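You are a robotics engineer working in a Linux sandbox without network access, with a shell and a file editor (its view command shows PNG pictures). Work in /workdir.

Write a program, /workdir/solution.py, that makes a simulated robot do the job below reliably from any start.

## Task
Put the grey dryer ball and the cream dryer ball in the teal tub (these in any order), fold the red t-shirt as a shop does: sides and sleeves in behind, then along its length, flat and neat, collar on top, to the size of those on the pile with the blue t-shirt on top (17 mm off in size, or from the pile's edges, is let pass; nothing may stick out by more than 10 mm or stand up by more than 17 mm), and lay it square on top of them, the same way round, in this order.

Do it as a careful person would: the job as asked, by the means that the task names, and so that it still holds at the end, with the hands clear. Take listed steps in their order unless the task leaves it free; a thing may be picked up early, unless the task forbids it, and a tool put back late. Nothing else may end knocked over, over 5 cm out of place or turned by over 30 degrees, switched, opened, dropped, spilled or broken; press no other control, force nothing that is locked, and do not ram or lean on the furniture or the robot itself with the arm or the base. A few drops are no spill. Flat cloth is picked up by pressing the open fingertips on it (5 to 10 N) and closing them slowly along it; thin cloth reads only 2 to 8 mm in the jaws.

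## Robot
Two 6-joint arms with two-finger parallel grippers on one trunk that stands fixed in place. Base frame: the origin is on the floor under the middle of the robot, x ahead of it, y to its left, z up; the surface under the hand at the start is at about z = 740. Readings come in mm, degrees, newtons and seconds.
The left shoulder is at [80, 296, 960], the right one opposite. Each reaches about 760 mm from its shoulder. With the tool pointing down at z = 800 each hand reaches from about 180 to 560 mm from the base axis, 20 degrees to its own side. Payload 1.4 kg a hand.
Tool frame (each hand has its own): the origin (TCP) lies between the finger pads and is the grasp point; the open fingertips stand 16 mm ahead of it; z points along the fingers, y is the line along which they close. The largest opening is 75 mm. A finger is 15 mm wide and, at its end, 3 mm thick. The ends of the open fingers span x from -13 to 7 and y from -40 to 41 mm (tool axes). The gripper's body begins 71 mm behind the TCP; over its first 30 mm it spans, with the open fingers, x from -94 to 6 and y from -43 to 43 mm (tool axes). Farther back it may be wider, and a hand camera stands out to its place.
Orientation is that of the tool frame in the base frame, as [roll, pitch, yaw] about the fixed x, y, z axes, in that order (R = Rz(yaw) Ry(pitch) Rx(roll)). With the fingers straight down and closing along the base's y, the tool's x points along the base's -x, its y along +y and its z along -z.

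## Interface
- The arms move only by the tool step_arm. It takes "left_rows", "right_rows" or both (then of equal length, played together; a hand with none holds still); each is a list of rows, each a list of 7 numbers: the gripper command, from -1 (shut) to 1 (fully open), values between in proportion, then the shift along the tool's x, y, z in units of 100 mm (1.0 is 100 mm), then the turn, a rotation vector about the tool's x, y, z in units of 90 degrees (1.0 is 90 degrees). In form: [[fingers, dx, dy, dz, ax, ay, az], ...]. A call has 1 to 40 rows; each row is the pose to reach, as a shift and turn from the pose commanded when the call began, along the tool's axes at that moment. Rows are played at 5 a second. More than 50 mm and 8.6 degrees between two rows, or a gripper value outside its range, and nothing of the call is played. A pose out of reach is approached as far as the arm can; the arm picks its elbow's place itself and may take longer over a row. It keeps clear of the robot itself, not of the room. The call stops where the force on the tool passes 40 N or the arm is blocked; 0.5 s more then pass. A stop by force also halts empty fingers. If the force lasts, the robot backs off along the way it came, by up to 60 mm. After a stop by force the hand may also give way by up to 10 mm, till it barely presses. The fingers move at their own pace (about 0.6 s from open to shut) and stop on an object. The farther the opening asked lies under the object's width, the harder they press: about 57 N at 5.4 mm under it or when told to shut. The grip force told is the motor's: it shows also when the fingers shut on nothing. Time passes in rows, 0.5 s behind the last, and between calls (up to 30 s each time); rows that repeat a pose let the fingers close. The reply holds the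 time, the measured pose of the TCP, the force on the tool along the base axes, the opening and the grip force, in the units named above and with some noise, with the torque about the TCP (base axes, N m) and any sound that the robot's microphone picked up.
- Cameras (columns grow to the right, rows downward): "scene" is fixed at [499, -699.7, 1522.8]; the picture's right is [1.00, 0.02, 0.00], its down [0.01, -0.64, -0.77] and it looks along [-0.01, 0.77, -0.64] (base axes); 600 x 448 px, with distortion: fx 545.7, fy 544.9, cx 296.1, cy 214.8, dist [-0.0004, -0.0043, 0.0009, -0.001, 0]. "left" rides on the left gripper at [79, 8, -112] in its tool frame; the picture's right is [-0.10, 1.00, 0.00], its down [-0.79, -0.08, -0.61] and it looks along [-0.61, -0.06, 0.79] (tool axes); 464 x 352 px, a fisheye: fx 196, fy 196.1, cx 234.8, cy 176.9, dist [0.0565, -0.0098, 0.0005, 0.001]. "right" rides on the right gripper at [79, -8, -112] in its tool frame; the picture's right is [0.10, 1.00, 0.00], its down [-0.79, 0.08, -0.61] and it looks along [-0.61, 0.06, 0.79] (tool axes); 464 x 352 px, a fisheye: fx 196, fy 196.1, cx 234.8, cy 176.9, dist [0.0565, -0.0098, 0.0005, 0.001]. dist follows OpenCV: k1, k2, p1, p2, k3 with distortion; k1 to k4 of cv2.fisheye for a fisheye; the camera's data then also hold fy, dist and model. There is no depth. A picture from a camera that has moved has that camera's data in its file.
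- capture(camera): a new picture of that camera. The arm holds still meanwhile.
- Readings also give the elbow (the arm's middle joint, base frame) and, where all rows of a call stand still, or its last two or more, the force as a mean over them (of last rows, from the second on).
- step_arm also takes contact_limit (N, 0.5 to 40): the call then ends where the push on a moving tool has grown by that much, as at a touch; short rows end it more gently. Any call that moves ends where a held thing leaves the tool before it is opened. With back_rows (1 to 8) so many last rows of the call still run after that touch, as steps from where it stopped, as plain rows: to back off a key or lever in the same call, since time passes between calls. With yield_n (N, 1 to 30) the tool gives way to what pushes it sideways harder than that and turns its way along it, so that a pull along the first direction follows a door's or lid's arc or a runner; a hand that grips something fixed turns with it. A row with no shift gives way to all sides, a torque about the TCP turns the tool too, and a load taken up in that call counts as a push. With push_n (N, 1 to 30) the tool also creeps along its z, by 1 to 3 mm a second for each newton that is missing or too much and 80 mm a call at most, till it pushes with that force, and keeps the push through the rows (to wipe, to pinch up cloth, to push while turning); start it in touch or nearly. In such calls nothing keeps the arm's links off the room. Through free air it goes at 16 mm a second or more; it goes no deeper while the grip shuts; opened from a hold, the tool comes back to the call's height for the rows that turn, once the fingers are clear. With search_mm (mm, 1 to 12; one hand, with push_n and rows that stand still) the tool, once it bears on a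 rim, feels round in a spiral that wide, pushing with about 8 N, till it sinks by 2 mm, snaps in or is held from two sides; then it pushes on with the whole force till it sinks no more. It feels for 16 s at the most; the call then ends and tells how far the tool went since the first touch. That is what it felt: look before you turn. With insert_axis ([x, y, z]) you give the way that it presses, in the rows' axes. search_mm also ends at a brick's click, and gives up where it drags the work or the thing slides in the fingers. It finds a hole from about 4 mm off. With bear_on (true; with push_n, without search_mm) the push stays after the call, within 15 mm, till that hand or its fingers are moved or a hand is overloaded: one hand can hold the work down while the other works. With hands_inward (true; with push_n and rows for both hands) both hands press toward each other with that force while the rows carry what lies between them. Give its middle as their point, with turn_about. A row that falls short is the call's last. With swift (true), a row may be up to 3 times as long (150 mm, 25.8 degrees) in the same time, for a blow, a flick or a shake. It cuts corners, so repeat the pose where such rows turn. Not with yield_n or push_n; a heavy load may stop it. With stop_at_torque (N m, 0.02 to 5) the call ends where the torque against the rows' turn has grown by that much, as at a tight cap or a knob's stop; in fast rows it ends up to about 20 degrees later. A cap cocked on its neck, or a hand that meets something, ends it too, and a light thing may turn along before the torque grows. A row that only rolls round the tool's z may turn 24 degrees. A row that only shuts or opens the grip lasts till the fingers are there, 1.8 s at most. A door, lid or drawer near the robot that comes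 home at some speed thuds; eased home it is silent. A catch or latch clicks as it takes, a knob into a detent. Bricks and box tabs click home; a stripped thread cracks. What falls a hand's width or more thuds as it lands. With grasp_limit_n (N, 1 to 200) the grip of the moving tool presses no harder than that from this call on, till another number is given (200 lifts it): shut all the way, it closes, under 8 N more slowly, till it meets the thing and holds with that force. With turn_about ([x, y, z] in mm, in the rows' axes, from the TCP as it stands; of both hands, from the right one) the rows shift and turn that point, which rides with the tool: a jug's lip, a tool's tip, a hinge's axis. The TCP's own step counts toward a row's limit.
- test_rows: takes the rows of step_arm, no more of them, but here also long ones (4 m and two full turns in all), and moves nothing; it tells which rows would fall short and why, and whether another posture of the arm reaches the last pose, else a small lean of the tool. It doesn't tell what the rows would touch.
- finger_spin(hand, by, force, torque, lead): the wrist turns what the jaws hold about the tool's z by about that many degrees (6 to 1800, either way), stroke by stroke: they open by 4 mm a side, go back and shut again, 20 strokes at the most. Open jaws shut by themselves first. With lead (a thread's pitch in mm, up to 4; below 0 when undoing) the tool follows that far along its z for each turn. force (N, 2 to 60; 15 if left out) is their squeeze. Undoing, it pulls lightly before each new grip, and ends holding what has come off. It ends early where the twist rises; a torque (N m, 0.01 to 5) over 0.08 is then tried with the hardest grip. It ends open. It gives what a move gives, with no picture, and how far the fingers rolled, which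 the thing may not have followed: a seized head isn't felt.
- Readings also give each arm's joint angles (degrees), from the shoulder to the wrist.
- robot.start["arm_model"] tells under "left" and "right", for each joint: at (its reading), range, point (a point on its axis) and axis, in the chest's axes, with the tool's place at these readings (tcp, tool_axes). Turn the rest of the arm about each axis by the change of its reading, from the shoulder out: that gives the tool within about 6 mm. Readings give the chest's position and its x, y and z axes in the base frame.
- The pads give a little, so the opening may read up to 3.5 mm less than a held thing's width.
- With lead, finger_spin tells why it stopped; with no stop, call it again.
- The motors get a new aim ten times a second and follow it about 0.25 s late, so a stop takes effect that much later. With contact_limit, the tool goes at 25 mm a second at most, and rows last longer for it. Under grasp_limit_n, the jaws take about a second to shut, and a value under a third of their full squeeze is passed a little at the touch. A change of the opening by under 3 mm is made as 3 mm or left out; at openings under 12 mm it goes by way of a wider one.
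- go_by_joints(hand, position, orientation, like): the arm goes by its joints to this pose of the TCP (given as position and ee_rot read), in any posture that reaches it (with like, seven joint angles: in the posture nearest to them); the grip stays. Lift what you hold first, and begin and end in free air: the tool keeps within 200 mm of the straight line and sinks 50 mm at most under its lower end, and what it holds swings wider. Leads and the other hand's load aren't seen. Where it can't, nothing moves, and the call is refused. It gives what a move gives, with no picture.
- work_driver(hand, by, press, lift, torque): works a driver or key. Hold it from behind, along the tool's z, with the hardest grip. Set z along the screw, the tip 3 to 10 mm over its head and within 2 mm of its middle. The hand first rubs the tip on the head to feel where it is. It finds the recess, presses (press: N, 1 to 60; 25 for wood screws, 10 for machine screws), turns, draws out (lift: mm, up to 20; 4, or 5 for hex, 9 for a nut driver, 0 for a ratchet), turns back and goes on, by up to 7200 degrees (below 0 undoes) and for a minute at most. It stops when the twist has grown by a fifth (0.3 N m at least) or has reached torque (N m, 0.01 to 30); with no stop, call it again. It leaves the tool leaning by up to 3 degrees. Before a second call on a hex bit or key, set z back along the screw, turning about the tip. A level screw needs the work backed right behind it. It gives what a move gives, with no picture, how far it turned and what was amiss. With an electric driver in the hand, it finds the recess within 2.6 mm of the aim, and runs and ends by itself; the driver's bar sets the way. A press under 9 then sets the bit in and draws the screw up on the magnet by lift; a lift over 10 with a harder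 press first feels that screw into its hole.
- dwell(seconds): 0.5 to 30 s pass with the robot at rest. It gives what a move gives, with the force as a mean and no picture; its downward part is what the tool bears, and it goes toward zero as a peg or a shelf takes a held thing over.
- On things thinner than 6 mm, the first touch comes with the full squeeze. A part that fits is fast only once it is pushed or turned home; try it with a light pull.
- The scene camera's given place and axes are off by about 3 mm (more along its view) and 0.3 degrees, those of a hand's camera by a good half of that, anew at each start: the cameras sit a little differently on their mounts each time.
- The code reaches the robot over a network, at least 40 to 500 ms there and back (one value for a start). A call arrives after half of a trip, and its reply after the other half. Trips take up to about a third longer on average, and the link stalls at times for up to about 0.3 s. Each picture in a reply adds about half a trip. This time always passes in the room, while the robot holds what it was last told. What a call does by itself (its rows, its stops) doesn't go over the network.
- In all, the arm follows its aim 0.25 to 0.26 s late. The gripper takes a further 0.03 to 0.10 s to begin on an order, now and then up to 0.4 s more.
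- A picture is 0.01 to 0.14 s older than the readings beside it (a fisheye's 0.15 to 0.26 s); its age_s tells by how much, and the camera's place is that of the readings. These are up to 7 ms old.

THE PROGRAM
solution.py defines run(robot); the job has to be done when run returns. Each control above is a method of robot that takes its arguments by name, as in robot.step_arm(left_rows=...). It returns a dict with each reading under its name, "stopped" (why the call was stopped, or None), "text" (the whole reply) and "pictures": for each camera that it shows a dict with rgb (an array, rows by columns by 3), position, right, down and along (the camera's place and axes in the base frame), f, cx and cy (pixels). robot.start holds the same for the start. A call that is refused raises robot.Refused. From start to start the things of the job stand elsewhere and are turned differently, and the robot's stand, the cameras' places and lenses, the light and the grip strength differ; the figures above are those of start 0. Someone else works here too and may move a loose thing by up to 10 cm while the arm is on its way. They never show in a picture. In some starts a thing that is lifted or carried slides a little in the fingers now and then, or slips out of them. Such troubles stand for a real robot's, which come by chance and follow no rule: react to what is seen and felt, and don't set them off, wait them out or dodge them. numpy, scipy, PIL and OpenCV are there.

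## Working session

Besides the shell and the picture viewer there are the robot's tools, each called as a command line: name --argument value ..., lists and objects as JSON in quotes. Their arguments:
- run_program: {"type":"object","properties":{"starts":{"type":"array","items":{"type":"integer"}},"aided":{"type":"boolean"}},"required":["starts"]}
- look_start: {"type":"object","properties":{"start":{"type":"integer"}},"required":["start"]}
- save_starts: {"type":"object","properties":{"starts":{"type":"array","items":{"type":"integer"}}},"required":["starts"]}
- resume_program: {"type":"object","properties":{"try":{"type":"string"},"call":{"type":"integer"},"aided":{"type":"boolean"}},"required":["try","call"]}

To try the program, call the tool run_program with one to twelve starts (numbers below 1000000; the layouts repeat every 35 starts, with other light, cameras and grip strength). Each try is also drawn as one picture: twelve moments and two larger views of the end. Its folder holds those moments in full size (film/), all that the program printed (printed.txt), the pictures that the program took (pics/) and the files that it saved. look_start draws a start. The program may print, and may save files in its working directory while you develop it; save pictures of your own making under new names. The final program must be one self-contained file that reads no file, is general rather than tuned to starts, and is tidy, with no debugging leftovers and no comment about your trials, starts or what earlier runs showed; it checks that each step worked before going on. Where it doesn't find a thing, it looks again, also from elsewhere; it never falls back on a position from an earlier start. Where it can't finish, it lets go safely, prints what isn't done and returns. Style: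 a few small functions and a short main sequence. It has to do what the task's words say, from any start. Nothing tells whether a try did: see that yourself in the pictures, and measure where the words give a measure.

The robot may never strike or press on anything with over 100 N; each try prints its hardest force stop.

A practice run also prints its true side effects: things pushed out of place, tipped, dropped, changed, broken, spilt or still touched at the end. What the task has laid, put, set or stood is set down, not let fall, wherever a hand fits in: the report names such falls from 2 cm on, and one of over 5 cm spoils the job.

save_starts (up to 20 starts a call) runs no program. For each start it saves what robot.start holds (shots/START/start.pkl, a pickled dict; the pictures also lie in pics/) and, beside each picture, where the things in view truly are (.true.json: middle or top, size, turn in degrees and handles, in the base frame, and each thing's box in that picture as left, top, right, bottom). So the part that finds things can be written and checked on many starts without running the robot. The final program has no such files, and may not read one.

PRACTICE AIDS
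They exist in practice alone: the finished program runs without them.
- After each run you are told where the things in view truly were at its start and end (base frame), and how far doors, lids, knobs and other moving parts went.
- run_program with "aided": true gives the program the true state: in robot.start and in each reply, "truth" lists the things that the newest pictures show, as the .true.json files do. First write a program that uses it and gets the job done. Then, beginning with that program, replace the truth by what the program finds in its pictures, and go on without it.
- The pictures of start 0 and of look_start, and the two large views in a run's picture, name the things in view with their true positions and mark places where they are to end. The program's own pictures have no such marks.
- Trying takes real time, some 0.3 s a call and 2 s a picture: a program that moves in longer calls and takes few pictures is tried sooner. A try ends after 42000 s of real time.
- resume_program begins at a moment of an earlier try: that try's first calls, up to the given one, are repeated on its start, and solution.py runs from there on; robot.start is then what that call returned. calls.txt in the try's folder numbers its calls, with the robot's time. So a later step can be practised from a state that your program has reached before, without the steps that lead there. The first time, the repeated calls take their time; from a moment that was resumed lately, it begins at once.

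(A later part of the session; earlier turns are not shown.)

View /workdir/v/a1.png

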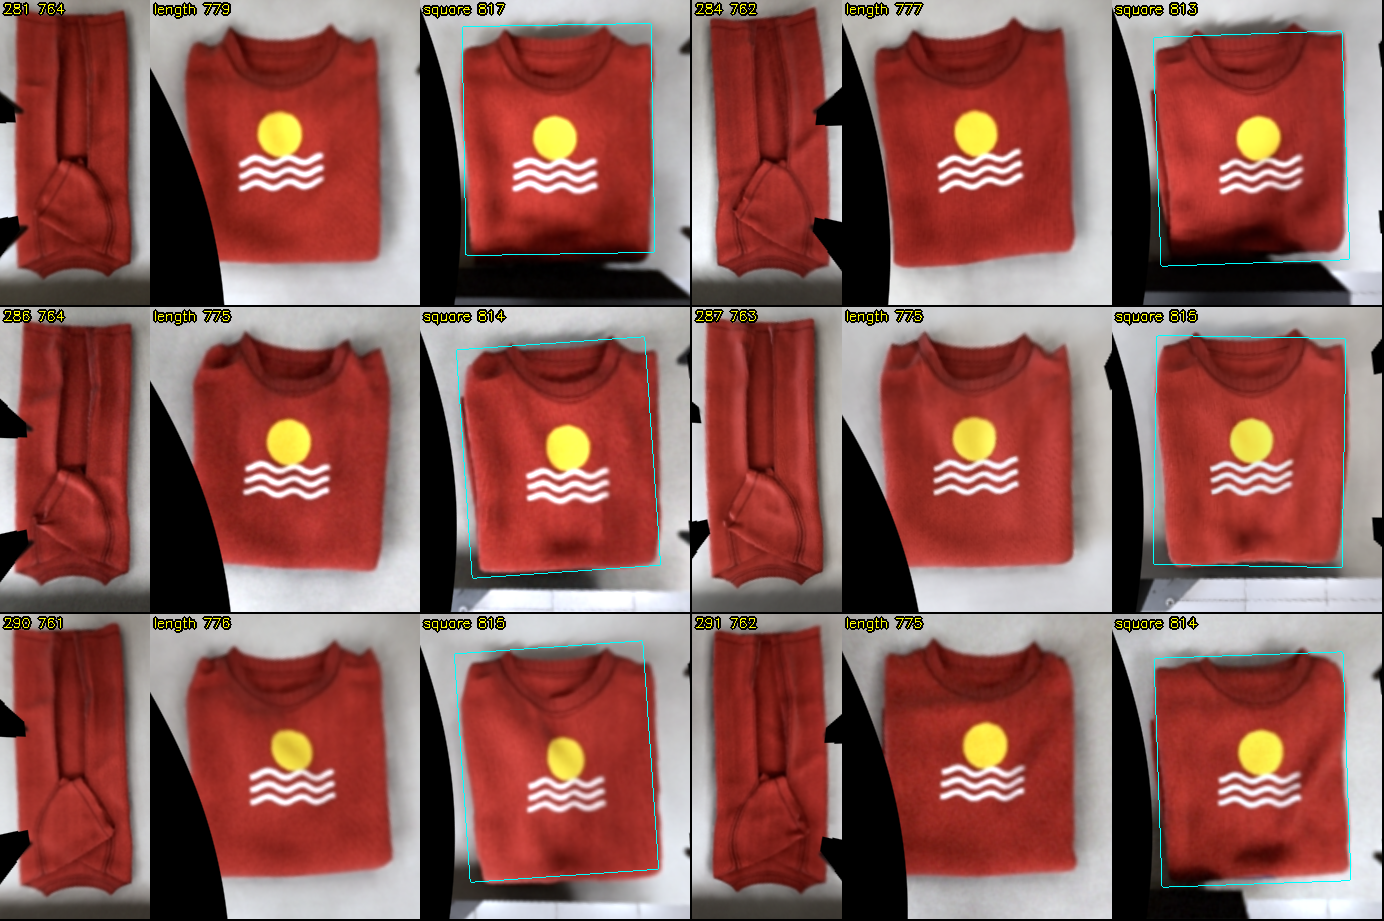

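View /workdir/v/a2.png

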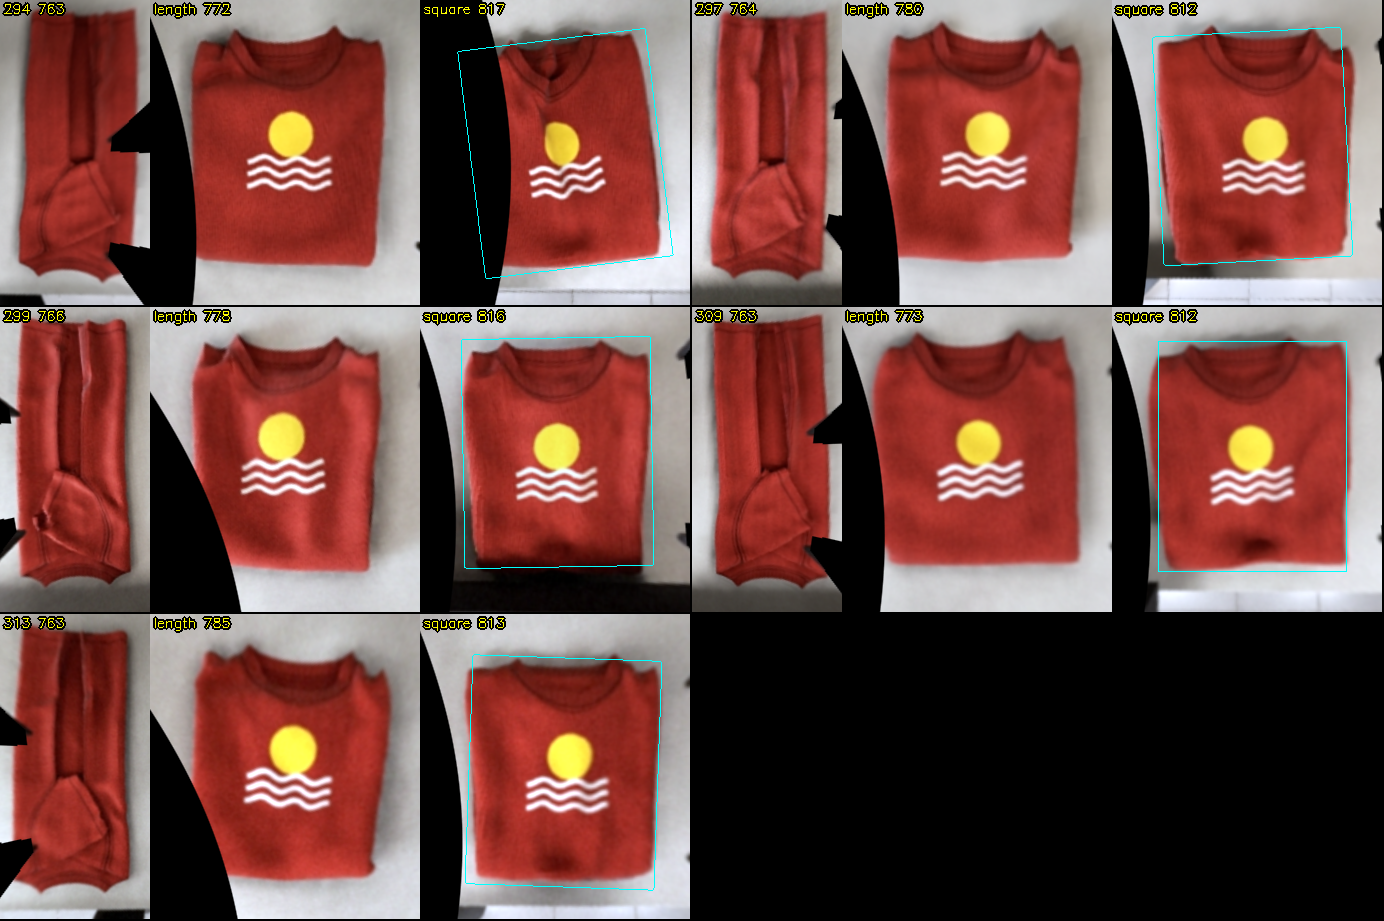

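```bash
cd /workdir && cat src/0_dev.py src/1_var.py src/a_geo.py src/b_see.py
```

```text
import time, pickle, sys
import numpy as np
np.set_printoptions(precision=1, suppress=True, linewidth=200)
LOG = open("log.txt", "w")
T0 = time.time()
STATE = dict(n=0, truth={}, tag="", clock=0)
def log(*a): print(*a, file=LOG, flush=True)
def trace(rig, reply, paths):
    STATE["clock"] = reply["clock"]
    tag = "/".join(sys._getframe(i).f_code.co_name for i in (3, 2))
    extra = [l[:220] for l in reply["text"].split("\n") if not l.startswith(("clock", "left_", "right_", "chest", "stops so")) and "joints allow" not in l]
    if extra: log("  TEXT", tag, extra)
    for h in paths:
        a = rig.arm[h]; p, R = a.pose(a.q, a.fix)
        log(f"[{reply['clock']:.1f}|{time.time()-T0:.0f}] {tag} {h[0]} at {p} err {p - a.aim[0]} rot {angles(R @ a.aim[1].T)} F {a.force} w {a.width}")
def keep(rig, camera, picture, reply):
    STATE["n"] += 1
    STATE["truth"].update({t["name"]: t for t in reply.get("truth") or [] if "top" not in t})
    tag = sys._getframe(2).f_code.co_name
    if tag == "look_down": tag = sys._getframe(3).f_code.co_name
    log("  pic", STATE["n"], camera, tag, STATE["tag"])
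    pickle.dump(dict(picture, rgb=np.clip(picture["rgb"] * 160, 0, 255).astype(np.uint8), camera=camera, tag=tag, stage=STATE["tag"], truth=dict(STATE["truth"])), open(f"p{STATE['n']:03d}.pkl", "wb"))
def stage(tag):
    STATE["tag"] = tag; log("==", tag, f"[{STATE['clock']:.1f}|{time.time()-T0:.0f}]")
def report(rig, look=True):
    if look: rig.look("scene")
    t = STATE["truth"].get("red t-shirt", {})
    log("TRUTH", STATE["tag"], {k: v for k, v in t.items() if k not in ("name", "box")})
LAYOUTS = {0: [274, 79, 383, -317], 1: [175, 29, 288, -333], 2: [174, -20, 286, -370], 3: [274, 29, 385, -367], 4: [175, 29, 279, -367], 5: [174, 79, 287, -266], 6: [224, 29, 336, -343], 7: [224, 79, 334, -280], 8: [174, 29, 279, -341], 9: [224, 29, 338, -333], 10: [224, -20, 335, -366], 11: [174, -70, 280, -444], 12: [274, 29, 381, -299], 13: [174, -70, 293, -447], 14: [274, -120, 391, -489], 15: [274, -70, 390, -438], 16: [174, -20, 289, -389], 17: [224, -70, 336, -433], 18: [274, 29, 396, -331], 19: [174, 79, 288, -283], 20: [174, -20, 284, -393], 21: [224, -70, 335, -480], 22: [224, -70, 328, -426], 23: [174, -20, 283, -366], 24: [174, -20, 297, -371], 25: [224, 29, 338, -333], 26: [225, -20, 336, -424], 27: [224, -70, 333, -407], 28: [224, -20, 338, -383], 29: [174, -120, 287, -531], 30: [224, -70, 335, -468], 31: [274, -70, 388, -433], 32: [274, 29, 388, -341], 33: [274, -20, 384, -412], 34: [224, 79, 340, -261]}
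BASE = dict(near_line=84, far_line=99, slant=40, bite=30, back_x=218, cap=110, sweep=12, spread=8, sum=407, land=30, drop=45, aside=62, tilt=3,
            hitch=7.5, gain=(0.7, 0.65), turn_at=50, press=6, pat_u=40, enough=10, extra=5, spot=125, press_yaw=-90, slip=None)
VARIANTS = {
    0: dict(), 1: dict(hitch=2), 4: dict(hitch=12), 6: dict(hitch=2, turn_at=19), 7: dict(hitch=12, turn_at=19), 10: dict(turn_at=19),
    11: dict(hitch=2, turn_at=19), 14: dict(hitch=2), 17: dict(hitch=12), 19: dict(turn_at=19), 29: dict(), 33: dict(hitch=12, turn_at=19),
}
V = dict(BASE)
def choose(shirt, pile, rig):
    k = min(VARIANTS or [0], key=lambda k: np.linalg.norm(np.r_[shirt[:2], pile[:2]] + [0, 0, -2, 4] - LAYOUTS[k]))
    V.update(VARIANTS.get(k, {})); log("V", k, VARIANTS.get(k), V); log("FIX", {h: a.fix.round(3).tolist() for h, a in rig.arm.items()})
    stage("balls")
def sabotage(paths, what, side):
    if V["slip"] and V["slip"][0] == what:
        _, role, at = V["slip"]; V["slip"] = None
        hand = role if what == "length" else HAND[side if role == "far" else -side]
        paths[hand] = paths[hand][:at] + [(p, R, 14) for p, R, _ in paths[hand][at:at + 4]] + paths[hand][at + 4:]
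from contextlib import suppress

import cv2
import numpy as np
from scipy.optimize import least_squares
from scipy.spatial import cKDTree
from scipy.spatial.transform import Rotation

SIDE = {"left": 1, "right": -1}
HAND = {1: "left", -1: "right"}
TABLE = 740.0
UP = np.array([0.0, 0.0, 1.0])
TIP = np.array([-3.0, 0.0, 16.0])        # middle of the fingertips in the tool frame
WRIST = np.array([44.0, 0.0, 166.3])     # the TCP seen from the wrist, in tool axes
CAMERA = np.array([90.0, 0.0, -138.0])   # a hand's camera seen from the fingertips, in tool axes
BALL = 25.5                              # radius of a dryer ball


class Trouble(Exception):
    """A step cannot be finished."""


# ---------------------------------------------------------------- geometry

def turn(axis, degrees):
    c, s = np.cos(np.radians(degrees)), np.sin(np.radians(degrees))
    return np.array({"x": [[1, 0, 0], [0, c, -s], [0, s, c]],
                     "y": [[c, 0, s], [0, 1, 0], [-s, 0, c]],
                     "z": [[c, -s, 0], [s, c, 0], [0, 0, 1]]}[axis])


def rotvec(v):
    return Rotation.from_rotvec(v, degrees=True).as_matrix()


def angles(R):
    return Rotation.from_matrix(R).as_rotvec(degrees=True)


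def unit(v):
    return v / (np.linalg.norm(v, axis=-1, keepdims=True) + 1e-9)


def heading(degrees):
    return turn("z", degrees)[:, 0]


def point(xy, z):
    xy = np.asarray(xy, float)[..., :2]
    return np.concatenate([xy, np.full(xy.shape[:-1] + (1,), z)], -1)


def place(frame, uw, z=TABLE):
    """Base coordinates of points given along and across a frame (x, y, yaw) on the table."""
    return point(np.asarray(uw, float) @ turn("z", frame[2])[:2, :2].T + frame[:2], z)


def local(frame, xy):
    return (np.asarray(xy, float)[..., :2] - frame[:2]) @ turn("z", frame[2])[:2, :2]


def shifted(frame, u=0.0, w=0.0, yaw=0.0):
    return np.array([*place(frame, [u, w])[:2], frame[2] + yaw])


def gap(p, frame, size):
    """How far points lie outside an oblong; below zero inside it."""
    beyond = abs(local(frame, p)) - np.array(size) / 2
    return np.linalg.norm(np.maximum(beyond, 0), axis=-1) + np.minimum(beyond.max(-1), 0)


def attitude(yaw=0.0, lean=0.0, toward=None):
    """Fingers down with the camera behind as seen along yaw, then leant to point toward a bearing."""
    toward = yaw if toward is None else toward
    return turn("z", toward) @ turn("y", -lean) @ turn("z", yaw - toward) @ np.diag([-1.0, 1.0, -1.0])


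def bearing(hand, p):
    return np.degrees(np.arctan2(p[1] - 300 * SIDE[hand], p[0] - 60))


def radius(hand, p):
    return np.hypot(p[0] - 60, p[1] - 300 * SIDE[hand])


def chain(hand, q):
    """Fingertip place and attitude at these joint angles, and a point on and the direction of each joint's axis."""
    base = np.array([60.0, 300 * SIDE[hand], 960.0])
    R1 = turn("z", q[0])
    R2 = R1 @ turn("y", q[1])
    R3 = R2 @ turn("y", q[2] - 90)
    R4 = R3 @ turn("y", q[3])
    R = R4 @ turn("z", q[4]) @ turn("y", 90) @ turn("z", q[5])
    shoulder = base + R1 @ [20, 0, 0]
    elbow = shoulder + R2 @ [0, 0, 264]
    fore = elbow + R3 @ [245, 0, 60]
    wrist = fore + R4 @ [74, 0, 0]
    return (wrist + R @ (WRIST + TIP), R, np.array([base, shoulder, elbow, fore, wrist, wrist]),
            np.array([UP, R1[:, 1], R1[:, 1], R1[:, 1], R4[:, 2], R[:, 2]]))


def solve(hand, tip, R):
    """The joint angles for a fingertip pose."""
    d = np.asarray(tip, float) - R @ (WRIST + TIP) - [60, 300 * SIDE[hand], 960]
    pan = np.degrees(np.arctan2(d[1], d[0]))
    M = turn("z", -pan) @ R
    dip = np.arctan2(-M[2, 2], M[0, 2])
    a, b = np.hypot(d[0], d[1]) - 20 - 74 * np.cos(dip), d[2] + 74 * np.sin(dip)
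    bend = np.arccos(np.clip((a * a + b * b - 264 ** 2 - 252.24 ** 2) / (2 * 264 * 252.24), -1, 1))
    lift = np.degrees(np.arctan2(a, b) - np.arctan2(252.24 * np.sin(bend), 264 + 252.24 * np.cos(bend)))
    elbow = np.degrees(bend) + 13.76
    back = np.array([-np.sin(dip), 0, -np.cos(dip)])
    return np.array([pan, lift, elbow, np.degrees(dip) - lift - elbow + 90, np.degrees(np.arcsin(M[1, 2])),
                     np.degrees(np.arctan2(-M[:, 1] @ back, M[:, 0] @ back))])


def between(a, b, t):
    return a[0] + (b[0] - a[0]) * t, a[1] @ rotvec(angles(a[1].T @ b[1]) * t)


def glide(start, tip=None, R=None, opening=None, step=40.0):
    """Even steps (fingertip place, attitude, opening) from one state of a hand to another."""
    end = (start[0] if tip is None else np.asarray(tip, float), start[1] if R is None else R,
           start[2] if opening is None else opening)
    way, turning = np.linalg.norm(end[0] - start[0]), np.linalg.norm(angles(start[1].T @ end[1]))
    n = int(max(way / step, turning / 7.5, (way + 0.28 * turning) / 47)) + 1
    return [(*between(start, end, t), start[2] + (end[2] - start[2]) * t) for t in np.arange(1, n + 1) / n]


def swing(hand, start, tip, R, opening=None):
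    """Like glide, but with the joints turning evenly."""
    q0, q1 = solve(hand, *start[:2]), solve(hand, tip, R)
    n = int(max(abs(q1 - q0).max() / 6, np.linalg.norm(tip - start[0]) / 40)) + 1
    return [(*chain(hand, q0 + (q1 - q0) * t)[:2], start[2] if opening is None else opening) for t in np.arange(1, n + 1) / n]


# ---------------------------------------------------------------- pictures

# Outlines of a finger and of the gripper's body in a hand's picture, in pixels from the fingertip.
FINGER = np.array([[6, -6], [-6, -6], [-54, 40], [-92, 86], [-70, 125], [16, 125]])
PALM = np.array([[-118, 88], [118, 88], [118, 150], [70, 220], [-70, 220], [-118, 150]])


def project(picture, points):
    x, y, z = np.moveaxis((np.asarray(points, float) - picture["position"]) @ picture["axes"].T, -1, 0)
    k = picture["dist"]
    if picture["model"] == "fisheye":
        r = np.hypot(x, y) + 1e-9
        t = np.arctan2(r, z)
        s = t * (1 + t * t * (k[0] + t * t * (k[1] + t * t * (k[2] + t * t * k[3])))) / r
        u, v = x * s, y * s
    else:
        x, y = x / z, y / z
        r2 = x * x + y * y
        s = 1 + r2 * (k[0] + r2 * (k[1] + r2 * k[4]))
        u = x * s + 2 * k[2] * x * y + k[3] * (r2 + 2 * x * x)
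        v = y * s + 2 * k[3] * x * y + k[2] * (r2 + 2 * y * y)
    return np.stack([picture["cx"] + picture["f"] * u, picture["cy"] + picture["fy"] * v], -1)


def sample(picture, points):
    """The colours at a two-dimensional array of points; black outside the picture."""
    return cv2.remap(picture["rgb"], project(picture, points).astype(np.float32), None, cv2.INTER_LINEAR)


def lattice(centre, reach, step, z):
    ticks = np.arange(-reach, reach + step / 2, step)
    return point(np.stack(np.meshgrid(centre[0] + ticks, centre[1] + ticks, indexing="ij"), -1), z)


def develop(raw):
    """A picture with its colours scaled so that the bare table is white."""
    picture = dict(raw, position=np.array(raw["position"], float),
                   axes=np.array([raw["right"], raw["down"], raw["along"]], float),
                   rgb=cv2.GaussianBlur(raw["rgb"].astype(np.float32), (0, 0), 0.6))
    seen = sample(picture, lattice((520, 0), 600, 12, TABLE)[25:75]).reshape(-1, 3)
    pale = seen[(seen.min(1) > 0.5 * seen.max(1)) & (seen.max(1) > 50) & (seen.max(1) < 250)]
    white = np.median(pale[pale.sum(1) >= np.percentile(pale.sum(1), 30)], 0) if len(pale) > 20 else np.full(3, 170)
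    picture["rgb"] /= white.astype(np.float32)
    return picture


def hide_gripper(picture, tip, R, width, with_ball):
    """Paint a hand's own fingers, and a ball between them, black in its camera's picture."""
    scale = picture["f"] / 196
    middle, left, right = project(picture, [tip + R[:, 1] * width * s / 2 for s in (0, -1, 1)])
    shapes = [left + FINGER * scale, right + FINGER * [-scale, scale], middle + PALM * scale]
    for shape in shapes:
        cv2.fillPoly(picture["rgb"], [shape.astype(np.int32)], 0)
    if with_ball:
        cv2.circle(picture["rgb"], tuple(int(v) for v in project(picture, tip - R[:, 2] * 9)), int(46 * scale), 0, -1)


def tint(rgb, name):
    """Above zero where the colour is the named one; "pale" is grey, cream or white."""
    r, g, b = np.moveaxis(rgb, -1, 0)

    def over(x, y):
        return (x - y) / (x + y + 0.06)

    if name == "red":
        return np.minimum(over(r, g) - 0.27, 0.45 - over(g, b))
    if name == "blue":
        return np.minimum(over(b, r) - 0.25, over(b, g) - 0.11)
    if name == "teal":
        return np.minimum(over(g, r) - 0.25, 0.11 - over(b, g))
    if name == "yellow":
        return np.minimum(over(g, b) - 0.3, 0.3 - over(r, g))
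    return np.minimum.reduce([0.15 - abs(over(r, g)), 0.22 - abs(over(g, b)), g - 0.05])


def border(picture, colour, centre, reach, z):
    """Points (x, y) and outward normals on the visible border of a coloured thing that lies at height z."""
    step = max(1.0, reach / 220)
    grid = lattice(centre, reach, step, z)
    rgb = sample(picture, grid)
    mask = (tint(rgb, colour) > 0).astype(np.uint8)
    loops = [c for c in cv2.findContours(mask, cv2.RETR_EXTERNAL, cv2.CHAIN_APPROX_NONE)[0]
             if cv2.contourArea(c) * step ** 2 > 600]
    if not loops:
        return np.zeros((0, 4))
    cells = np.vstack(loops)[:, 0, ::-1]
    filled = cv2.GaussianBlur(cv2.drawContours(mask * 0, loops, -1, 1, -1).astype(np.float32), (0, 0), 2.5 / step)
    normals = -unit(np.stack(np.gradient(filled), -1)[tuple(cells.T)])
    beyond = np.round(cells + normals * 6 / step).astype(int)
    clear = ((beyond >= 0) & (beyond < len(grid))).all(1)
    clear[clear] = rgb[tuple(beyond[clear].T)].max(1) > 0.17
    return np.hstack([grid[tuple(cells.T)][:, :2] + normals * step / 2, normals])[clear]


def rim(polygon):
    """Points and outward normals along a clockwise polygon."""
    sides = [(a, b, int(np.linalg.norm(b - a) / 2) + 1) for a, b in zip(polygon, np.roll(polygon, -1, 0))]
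    return np.array([[*(a + (b - a) * (i + 0.5) / n), *unit(np.array([a[1] - b[1], b[0] - a[0]]))]
                     for a, b, n in sides for i in range(n)])


def oblong(length, width):
    return rim(np.array([[-1, -1], [-1, 1], [1, 1], [1, -1]]) * [length / 2, width / 2])


def mirrored(left, right):
    return rim(np.vstack([left, right[::-1] * [1, -1]]))


def local_border(frame, edge):
    return np.hstack([local(frame, edge), local([0, 0, frame[2]], edge[:, 2:])])


def pair(edge, model, frame, gate):
    """Which border points lie near a model's rim, and the rim points that they belong to."""
    weights = [1, 1, gate * 0.7, gate * 0.7]
    distance, nearest = cKDTree(model * weights).query(local_border(frame, edge) * weights)
    return distance < gate, model[nearest[distance < gate]]


def fit(edge, model, frame, gates=(60, 40, 25, 14, 8), stiff=0.01):
    """The frame at which a model's rim lies best on a border, and how many of its millimetres are then borne out."""
    frame = np.array(frame, float)
    if len(edge) < 15:
        return frame, 0
    for gate in gates:
        near, partners = pair(edge, model, frame, gate)
        if near.sum() < 15:
            return frame, 0
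        start = frame

        def misfit(f):
            gaps = ((local(f, edge[near]) - partners[:, :2]) * partners[:, 2:]).sum(1)
            return np.r_[gaps, (f - start) * [0.3, 0.3, 0.3 + stiff * len(gaps)]]

        frame = least_squares(misfit, frame, loss="soft_l1", f_scale=gate / 6, max_nfev=6).x
    return frame, 2 * len(np.unique(partners, axis=0))


def best_fit(edge, model, near):
    """Like fit, but also begun from the middle of the border, turned in several ways."""
    if len(edge) < 40:
        return near, 0
    middle, offset = np.percentile(edge[:, :2], [5, 95], axis=0).mean(0), (model.min(0) + model.max(0))[:2] / -2
    starts = [near] + [shifted([*middle, near[2] + yaw], *offset) for yaw in (0, 45, 90, -45)]
    return max((fit(edge, model, start) for start in starts), key=lambda f: f[1])


def roundness(picture, centres, margin):
    """From 0 to 1: how well a dryer ball at each of the centres explains the picture."""
    along = centres - picture["position"]
    across = unit(np.cross(along, [1.0, 0.01, 0.0]))
    size = BALL / np.sqrt(1 - BALL ** 2 / (along ** 2).sum(1))[:, None, None]
    phase = np.radians(np.arange(0, 360, 15))[:, None]

    def ring(scale, ahead=0.0):
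        spokes = np.cos(phase + ahead) * across[:, None] + np.sin(phase + ahead) * np.cross(unit(along), across)[:, None]
        return sample(picture, centres[:, None] + spokes * size * scale)

    def contrast(a, b):
        ratio = np.log((a + 0.06) / (b + 0.06))
        return ((ratio - 0.7 * ratio.mean(-1, keepdims=True)) ** 2).sum(-1)

    outer = ring(1 + margin)
    radial, sideways = contrast(ring(1 - margin), outer), contrast(ring(1, -margin), ring(1, margin))
    filled = (tint(np.hstack([ring(0.35), ring(0.7)]), "pale") > 0).mean(1)
    return filled * ((outer.max(-1) > 0.02) * (radial - sideways) / (radial + sideways + 0.001)).mean(1)


def find_ball(picture, centre, reach, admit, least=0.58):
    """The centre of a dryer ball within reach of a place and where admit allows it, or None."""
    def scores(centre, reach, step, margin):
        grid = lattice(centre, reach, step, TABLE + BALL)
        centres = grid[(tint(sample(picture, grid), "pale") > 0) & (abs(grid[..., 0] - 500) < 310) & admit(grid)]
        parts = [roundness(picture, centres[i:i + 8000], margin) for i in range(0, len(centres), 8000)]
        return centres, np.concatenate(parts + [[]])

    centres, coarse = scores(centre, reach, 5, 0.18)
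    ball = None
    for _ in range(6):
        if not len(centres):
            break
        p, best = centres[coarse.argmax()], coarse.max()
        others = np.linalg.norm(centres - p, axis=1) > 25
        centres, coarse = centres[others], coarse[others]
        for finer in ((6, 1.5, 0.12), (1.5, 0.5, 0.08)):
            near, fine = scores(p, *finer)
            p, best = near[fine.argmax()], max(best, fine.max())
        if best > least:
            ball, least = p, best
    log("  ball", ball, round(least, 2))  # dev
    return ball


def find_shape(picture, colour, model, z, near, reach):
    """The frame of a thing of this colour and rim within reach of a frame, or None."""
    frame, support = best_fit(border(picture, colour, near, reach, z), model, near)
    log("  shape", colour, frame, support)  # dev
    return frame if support > 0.55 * len(model) else None


def find_packet(picture, frame, z):
    """The folded shirt's frame (at the middle of its fold, pointing to the open end) and its size; or None."""
    edge = border(picture, "red", place(frame, [110, 0]), 260, z)
    if len(edge) < 200:
        return None
    v = np.array([*np.percentile(edge[:, :2], [5, 95], axis=0).mean(0), frame[2], 220, 188])
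    for scale in (20, 4):
        v = least_squares(lambda v: gap(edge, v[:3], v[3:]), v, loss="soft_l1", f_scale=scale, max_nfev=30).x
    frame = shifted(v[:3], -v[3] / 2)
    log("  packet", frame, v[3:], "tips", np.percentile(local(frame, edge), [0.3, 99.7], axis=0).T.ravel())  # dev
    return frame, v[3:]
```

```bash
cd /workdir && cat src/c_arm.py src/d_cal.py
```

```text
# ---------------------------------------------------------------- arms

STIFFNESS = np.array([80, 80, 80, 10, 10, 10.0])    # of the joints, N m per radian
FRICTION = np.array([0.1, 0.5, 0.33, 0.3, 0, 0.3])  # degrees by which each joint trails its order
PARK = {hand: (np.array([270.0, 450 * side, 960]), attitude(25 * side)) for hand, side in SIDE.items()}


def sag(q):
    return np.array([0, 0, 0, 0.8 * np.cos(np.radians(q[1] + q[2] + q[3] - 90)), 0, 0])


class Arm:
    """One arm's readings and its calibration: joint offsets, a shift, and its camera's shift and turn."""

    def __init__(self, hand, reply):
        self.hand, self.fix, self.slack, self.opening = hand, np.zeros(15), np.zeros(6), 75.0
        self.read(reply)
        self.settle()
        self.astray = False

    def read(self, reply):
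        R = Rotation.from_euler("xyz", reply[self.hand + "_ee_rot"], degrees=True).as_matrix()
        self.reading = np.array(reply[self.hand + "_position"]) + R @ TIP, R
        self.q, self.width = solve(self.hand, *self.reading), reply[self.hand + "_width"]
        self.joints = list(reply[self.hand + "_joint angles"])
        self.force = np.array(reply[self.hand + "_wrist_force"])  # dev

    def settle(self):
        """Take the place where the arm stands as its order and aim."""
        self.order, self.aim = chain(self.hand, self.q + FRICTION * self.slack)[:2], self.pose(self.q, self.fix)

    def pose(self, q, fix):
        tip, R = chain(self.hand, q + fix[:6] + sag(q))[:2]
        return tip + fix[6:9], R

    def tip(self):
        return self.pose(self.q, self.fix)[0]

    def motors(self, tip, R):
        q = solve(self.hand, tip - self.fix[6:9], R) - self.fix[:6]
        return q - sag(q)

    def leeway(self, tip, R):
        """Degrees to the nearest end of a joint's safe range; below zero beyond it."""
        q = self.motors(tip, R)
        return min(q[2] - 35, 172 - q[2], 85 - abs(q[3]), 85 - abs(q[4]), 115 - abs(q[5]))

    def reaches(self, tip, R, spare=0):
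        return self.leeway(tip, R) >= spare

    def clears_trunk(self, tip, R):
        """Whether the camera stays off the trunk's plate while the fingertips press down."""
        tip, R = chain(self.hand, self.motors(tip - 20 * UP, R))[:2]
        x, _, z = tip + R @ CAMERA
        return np.hypot(max(x - 156, 0), max(z - 855, 0)) > 34

    def reaching(self, p, yaw=None, toward=None, least=0, spare=4):
        """The most upright attitude in which the fingertips reach a point, leant by least where the trunk allows."""
        leans = [*range(least, 58, 2), *range(least - 2, -1, -2)]
        choices = [attitude(bearing(self.hand, p) if yaw is None else yaw, lean, toward) for lean in leans]
        return max(choices, key=lambda R: min(self.leeway(p, R), spare) - 20 * (not self.clears_trunk(p, R)))

    def upright(self, p, yaw, near, spare=4):
        """Like reaching, but leant to point at the trunk where the point is nearer to it than x = near."""
        return attitude(yaw, max(0.6 * (p[0] - near), -30), 0) if p[0] < near else self.reaching(p, yaw, spare=spare)

    def reachable(self, p, R):
        """A pose near to the given one, at its height, that is clear of the trunk and within the joints' ranges."""
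        p = np.array([max(p[0], min(270, p[0] + p[2] - 790)), p[1], p[2]])
        for _ in range(60):
            if self.motors(p, R)[2] < 48:
                p = p - 6 * heading(bearing(self.hand, p))
        limit = np.array([180, 180, 180, 80, 80, 108])
        return self.pose(np.clip(self.motors(p, R), -limit, limit), self.fix)

    def camera(self, picture, fix):
        """A picture of this hand's camera with the camera's calibrated place."""
        (tip, R), (tip0, R0) = self.pose(picture["q"], fix), chain(self.hand, picture["q"])[:2]
        return dict(picture, position=tip + R @ (R0.T @ (picture["position"] - tip0) + fix[9:12]),
                    axes=picture["axes"] @ (R @ rotvec(fix[12:15]) @ R0.T).T)

    def orders(self, path):
        """What to order so that the fingertips follow a path and push with the forces that it names."""
        last, orders = self.motors(*self.aim), [(*self.order, self.opening)]
        for tip, R, opening, *force in path:
            q = self.motors(tip, R)
            if not self.reaches(tip, R, -5): log("  OUT OF RANGE", self.hand, tip, q)  # dev
            self.slack, last = np.clip(self.slack + (q - last) / 0.3, -1, 1), q
            if force:
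                tip, _, points, axes = chain(self.hand, q)
                q = q + np.degrees(np.cross(axes, tip - points) @ force[0] / 1000 / STIFFNESS)
            orders.append((*chain(self.hand, q + FRICTION * self.slack)[:2], opening))
        return orders

    def rows(self, orders):
        p0, R0 = self.order
        return [[float(np.clip(opening / 37.5 - 1, -1, 1)), *map(float, R0.T @ (p - R @ TIP - p0 + R0 @ TIP) / 100),
                 *map(float, angles(R0.T @ R) / 90)] for p, R, opening in orders]


def row_count(a, b):
    return int(max(np.linalg.norm(b[0] - b[1] @ TIP - a[0] + a[1] @ TIP) / 49.5,
                   np.linalg.norm(angles(a[1].T @ b[1])) / 8.3)) + 1


class Rig:
    """Both arms, moved along paths of (fingertip place, attitude, opening[, force])."""

    def __init__(self, robot):
        self.robot = robot
        self.arm = {hand: Arm(hand, robot.start) for hand in SIDE}

    def at(self, hand):
        return (*self.arm[hand].aim, self.arm[hand].opening)

    def play(self, paths, **options):
        """Play the hands' paths together; False if that was stopped or fell short."""
        n = max(map(len, paths.values()))
        coarse = {hand: self.arm[hand].orders(path + path[-1:] * (n - len(path))) for hand, path in paths.items()}
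        parts = [max(row_count(v[i], v[i + 1]) for v in coarse.values()) for i in range(n)]
        fine = {hand: [(*between(v[i], v[i + 1], (k + 1) / parts[i]), v[i + 1][2]) for i in range(n) for k in range(parts[i])]
                for hand, v in coarse.items()}
        for i in range(0, sum(parts), 40):
            reply = self.robot.step_arm(**{hand + "_rows": self.arm[hand].rows(v[i:i + 40]) for hand, v in fine.items()}, **options)
            for arm in self.arm.values():
                arm.read(reply)
            for hand, v in fine.items():
                *self.arm[hand].order, self.arm[hand].opening = v[i:i + 40][-1]
                self.arm[hand].aim = paths[hand][-1][:2]
            trace(self, reply, paths)  # dev
            if reply["stopped"] or "short by" in reply["text"]:
                for hand in paths:
                    self.arm[hand].slack *= not reply["stopped"]     # a stop makes the reading the order
                    self.arm[hand].settle()
                    self.arm[hand].astray = True
                return False
        return True

    def passed(self, paths):
        """How many steps of their paths the hands have made."""
        return 1 + int(np.argmin([sum(np.linalg.norm(path[:i + 1][-1][0] - self.arm[hand].tip()) for hand, path in paths.items())
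                                  for i in range(max(map(len, paths.values())))]))

    def carry(self, paths, least):
        """Play paths, going on after a stop; False once jaws have closed to less than least."""
        for _ in range(3):
            arrived = self.play(paths)
            if min(self.arm[hand].width for hand in paths) < least:
                return False
            if arrived:
                break
            paths = {hand: path[self.passed(paths):] or path[-1:] for hand, path in paths.items()}
        return True

    def go(self, hand, tip=None, R=None, opening=None, step=40.0, **options):
        return self.play({hand: glide(self.at(hand), tip, R, opening, step)}, **options)

    def travel(self, hand, tip, R, opening=None, height=835):
        """Bring a hand to a pose in free air by a way above all that stands on the table."""
        arm = self.arm[hand]
        for _ in range(3):
            path = [self.at(hand)]
            if np.linalg.norm((tip - path[0][0])[:2]) > 40 or np.linalg.norm(angles(R.T @ path[0][1])) > 40:
                if path[0][0][2] < height - 10:
                    path += glide(path[-1], *arm.reachable(point(path[0][0], height), path[0][1]))
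                path += swing(hand, path[-1], *arm.reachable(point(tip, max(tip[2], height)), R), opening)
            if self.play({hand: path[1:] + glide(path[-1], tip, R, opening)}):
                return self.reorder(arm)

    def reorder(self, arm):
        """After a stop the pose that the rows count from is only roughly known: order it anew, in free air."""
        if arm.astray:
            tip, R = arm.order
            with suppress(self.robot.Refused):
                arm.read(self.robot.go_by_joints(hand=arm.hand, position=(tip - R @ TIP).tolist(), like=arm.joints,
                                                 orientation=Rotation.from_matrix(R).as_euler("xyz", degrees=True).tolist()))
                arm.astray = False
                log("  reordered", arm.hand, arm.tip() - arm.aim[0])  # dev

    def park(self, *hands):
        for hand in hands:
            if np.linalg.norm(self.at(hand)[0] - PARK[hand][0]) > 20:
                self.travel(hand, *PARK[hand])

    def gather(self, goals, opening):
        """Bring hands to their poses one after the other."""
        self.park(*list(goals)[1:])
        for hand, (tip, R) in goals.items():
            self.travel(hand, tip, R, opening)

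    def look(self, camera, calibrated=True):
        reply = self.robot.capture(camera=camera)
        picture = develop(reply["pictures"][camera])
        if camera in SIDE:
            arm = self.arm[camera]
            picture["q"] = arm.q
            picture["whole"] = np.clip(picture["rgb"] * 160, 0, 255).astype(np.uint8)  # dev
            hide_gripper(picture, *arm.reading, arm.width, arm.width > arm.opening + 30)
            if calibrated:
                picture = arm.camera(picture, arm.fix)
        keep(self, camera, picture, reply)  # dev
        return picture

    def look_down(self, centre, hand=None, yaw=None, z=930):
        """A picture from above a place, taken by the nearer hand."""
        hand = hand or nearer(centre)
        self.park(HAND[-SIDE[hand]])
        self.travel(hand, *self.arm[hand].reachable(point(centre, z), attitude(bearing(hand, centre) if yaw is None else yaw)), 75)
        return self.look(hand)


def nearer(p):
    return "left" if p[1] > 0 else "right"



# ---------------------------------------------------------------- the flat shirt, and calibration on it

# Half of the shirt's outline, along from the hem and across from the middle.
HALF = np.array([[0, 166.5], [263.5, 166.5], [249.5, 205], [338, 262], [348.5, 252.5], [399.5, 165.5],
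                 [437, 73.6], [443, 63], [451.5, 54], [440.5, 34], [436, 9]])
FOLDED_HALF = np.vstack([[[0, 87], [429, 93]], HALF[6:]])
PILE, PILE_TOP = (229.0, 189.0), TABLE + 42
PILE_HALF = np.array([[-113, 76], [-100, 84], [0, 88], [77, 91], [91, 60], [103, 48], [93, 12]])
TUB, TUB_TOP = (160.0, 100.0), TABLE + 45
SURVEY = [((300, 200, 930), 0, 0), ((450, 190, 830), 0, -60), ((540, 120, 830), 28, 0), ((540, -20, 830), 40, 0),
          ((400, 20, 830), 15, 70), ((270, -120, 830), 10, 60), ((320, 40, 830), 35, 0), ((330, 330, 880), 5, -70)]
SEARCH = [(350, 150), (500, 300), (330, 400), (450, 520), (480, 100)]


def outline(*folded):
    """The shirt's rim with these sides (1 left, -1 right) folded in."""
    return mirrored(*(FOLDED_HALF if side in folded else HALF for side in (1, -1)))


def views(rig, first):
    """Pictures of the whole table: the scene camera's, then each hand's from several places."""
    rig.park(*SIDE)
    yield rig.look("scene")
    for hand in (first, HAND[-SIDE[first]]):
        for x, y in SEARCH:
            yield rig.look_down((x, y * SIDE[hand]), hand, z=970)


def sightings(rig, colour, model, z, hand, near):
    """Where a thing may be: first where it is expected, then wherever a picture of the table shows it."""
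    if near is not None:
        yield near
    for picture in views(rig, hand):
        frame = find_shape(picture, colour, model, z, np.array([480, 0, 0 if near is None else near[2]]), 700)
        if frame is not None:
            yield frame


def locate(rig, what, colour, model, top, hand, near):
    """The frame of a thing, measured from right above it."""
    for frame in sightings(rig, colour, model, top - 12, hand, near):
        for _ in range(3):
            guess, frame = frame, find_shape(rig.look_down(frame - [0, 35, 0], hand, -90, z=top + 180), colour, model, top, frame, 260)
            if frame is None:
                break
            if np.linalg.norm((frame - guess)[:2]) < 35:
                return frame
    raise Trouble(f"the {what} was not found")


def find_pile(rig, near=None):
    return locate(rig, "pile", "blue", mirrored(PILE_HALF, PILE_HALF), PILE_TOP - 6, "right", near)


def find_tub(rig, near=None):
    tub = locate(rig, "teal tub", "teal", oblong(*TUB), TUB_TOP, "left", near)
    return np.array([*tub[:2], (tub[2] + 90) % 180 - 90])


def find_flat_shirt(*pictures):
    edge = np.vstack([border(picture, "red", (480, 0), 480, TABLE + 3) for picture in pictures])
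    if len(edge) < 100:
        return None
    low, high = np.percentile(edge[:, :2], [1, 99], axis=0)
    frame, support = max((fit(edge, outline(), [high[0] - 450, y, 0]) for y in (low[1] + 262, high[1] - 262)), key=lambda f: f[1])
    log("  flat", frame, support)  # dev
    return frame if support > 450 else None


def match_rim(picture, frame):
    """Points of the flat shirt's outline that a picture shows, with their pixels and the border's normals there."""
    edge = border(picture, "red", place(frame, [225, 0]), 340, TABLE + 3)
    if len(edge) < 100:
        return None
    near, partners = pair(edge, outline(), fit(edge, outline(), frame, (60, 40, 25, 18))[0], 18)
    edge = edge[near]
    pixels = project(picture, point(edge, TABLE + 3))
    along = project(picture, point(edge[:, :2] + edge[:, [3, 2]] * [1, -1], TABLE + 3)) - pixels
    return partners, pixels, unit(along)[:, ::-1] * [1, -1]


def survey(rig):
    """Each hand's pictures of the flat shirt from many postures."""
    shots = []
    for hand, side in SIDE.items():
        for p, lean, roll in SURVEY:
            p = np.array(p, float) * [1, side, 1]
            rig.go(hand, p, attitude(bearing(hand, p) + roll * side, lean, bearing(hand, p)))
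            shots.append((rig.arm[hand], rig.look(hand, calibrated=False)))
        rig.park(hand)
    return shots


def calibrate(rig):
    """Find each arm's joint and camera errors from its own pictures of the flat shirt; returns the shirt's frame."""
    for most in (200, 400):
        overviews = [rig.look("scene")]
        rig.park(*SIDE)
        overviews.append(rig.look("scene"))
        shots = survey(rig)
        frames = (find_flat_shirt(*pictures) for pictures in [overviews] + [[picture] for _, picture in shots])
        frame = next((frame for frame in frames if frame is not None), None)
        if frame is not None:
            frame, misfit = adjust(rig, shots, frame)
            if misfit < most:
                return frame
    raise Trouble("the red t-shirt was not found lying flat")


def adjust(rig, shots, seen):
    """Set the arms' calibrations so that all pictures agree on the shirt; returns its frame and the misfit left."""
    spread = np.array([1, 1, 1, 3, 2.5, 2.5, 6, 6, 6, 1.2, 1.2, 1.2, 0.25, 0.25, 0.25] * 2 + [10, 10, 0.3])
    v = np.zeros(33)

    def fix(v, arm):
        return v[:15] if arm.hand == "left" else v[15:30]

    def misfit(v):
        gaps, priors = [], v.copy()
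        for arm, picture, (partners, pixels, normals) in matches:
            shown = project(arm.camera(picture, fix(v, arm)), place(seen + v[30:], partners[:, :2], TABLE + 3))
            gaps.append(((shown - pixels) * normals).sum(1))
        for arm in rig.arm.values():
            home = solve(arm.hand, [300, 300 * SIDE[arm.hand], 940], attitude())
            fix(priors, arm)[6:9] = arm.pose(home, fix(v, arm))[0] - chain(arm.hand, home)[0]
        gaps = [np.sign(g) * np.sqrt(np.log1p(g * g / scale ** 2) * 12 / len(g)) * scale for g in gaps]
        return np.concatenate(gaps + [priors / spread])

    for scale in (6, 3, 1.5):
        matches = [(arm, picture, match_rim(arm.camera(picture, fix(v, arm)), seen + v[30:])) for arm, picture in shots]
        matches = [(arm, picture, [part[::3] for part in m]) for arm, picture, m in matches if m and len(m[0]) > 90]
        result = least_squares(misfit, v, x_scale=spread, max_nfev=10)
        v = result.x
        log("cal", len(matches), round(result.cost, 1), v[:15], v[15:30], v[30:])  # dev
    for arm in rig.arm.values():
        arm.fix = fix(v, arm)
        arm.aim = arm.pose(solve(arm.hand, *arm.order) - FRICTION * arm.slack, arm.fix)
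    return seen + v[30:], result.cost + 50 * max(0, len(shots) - 3 - len(matches))
```

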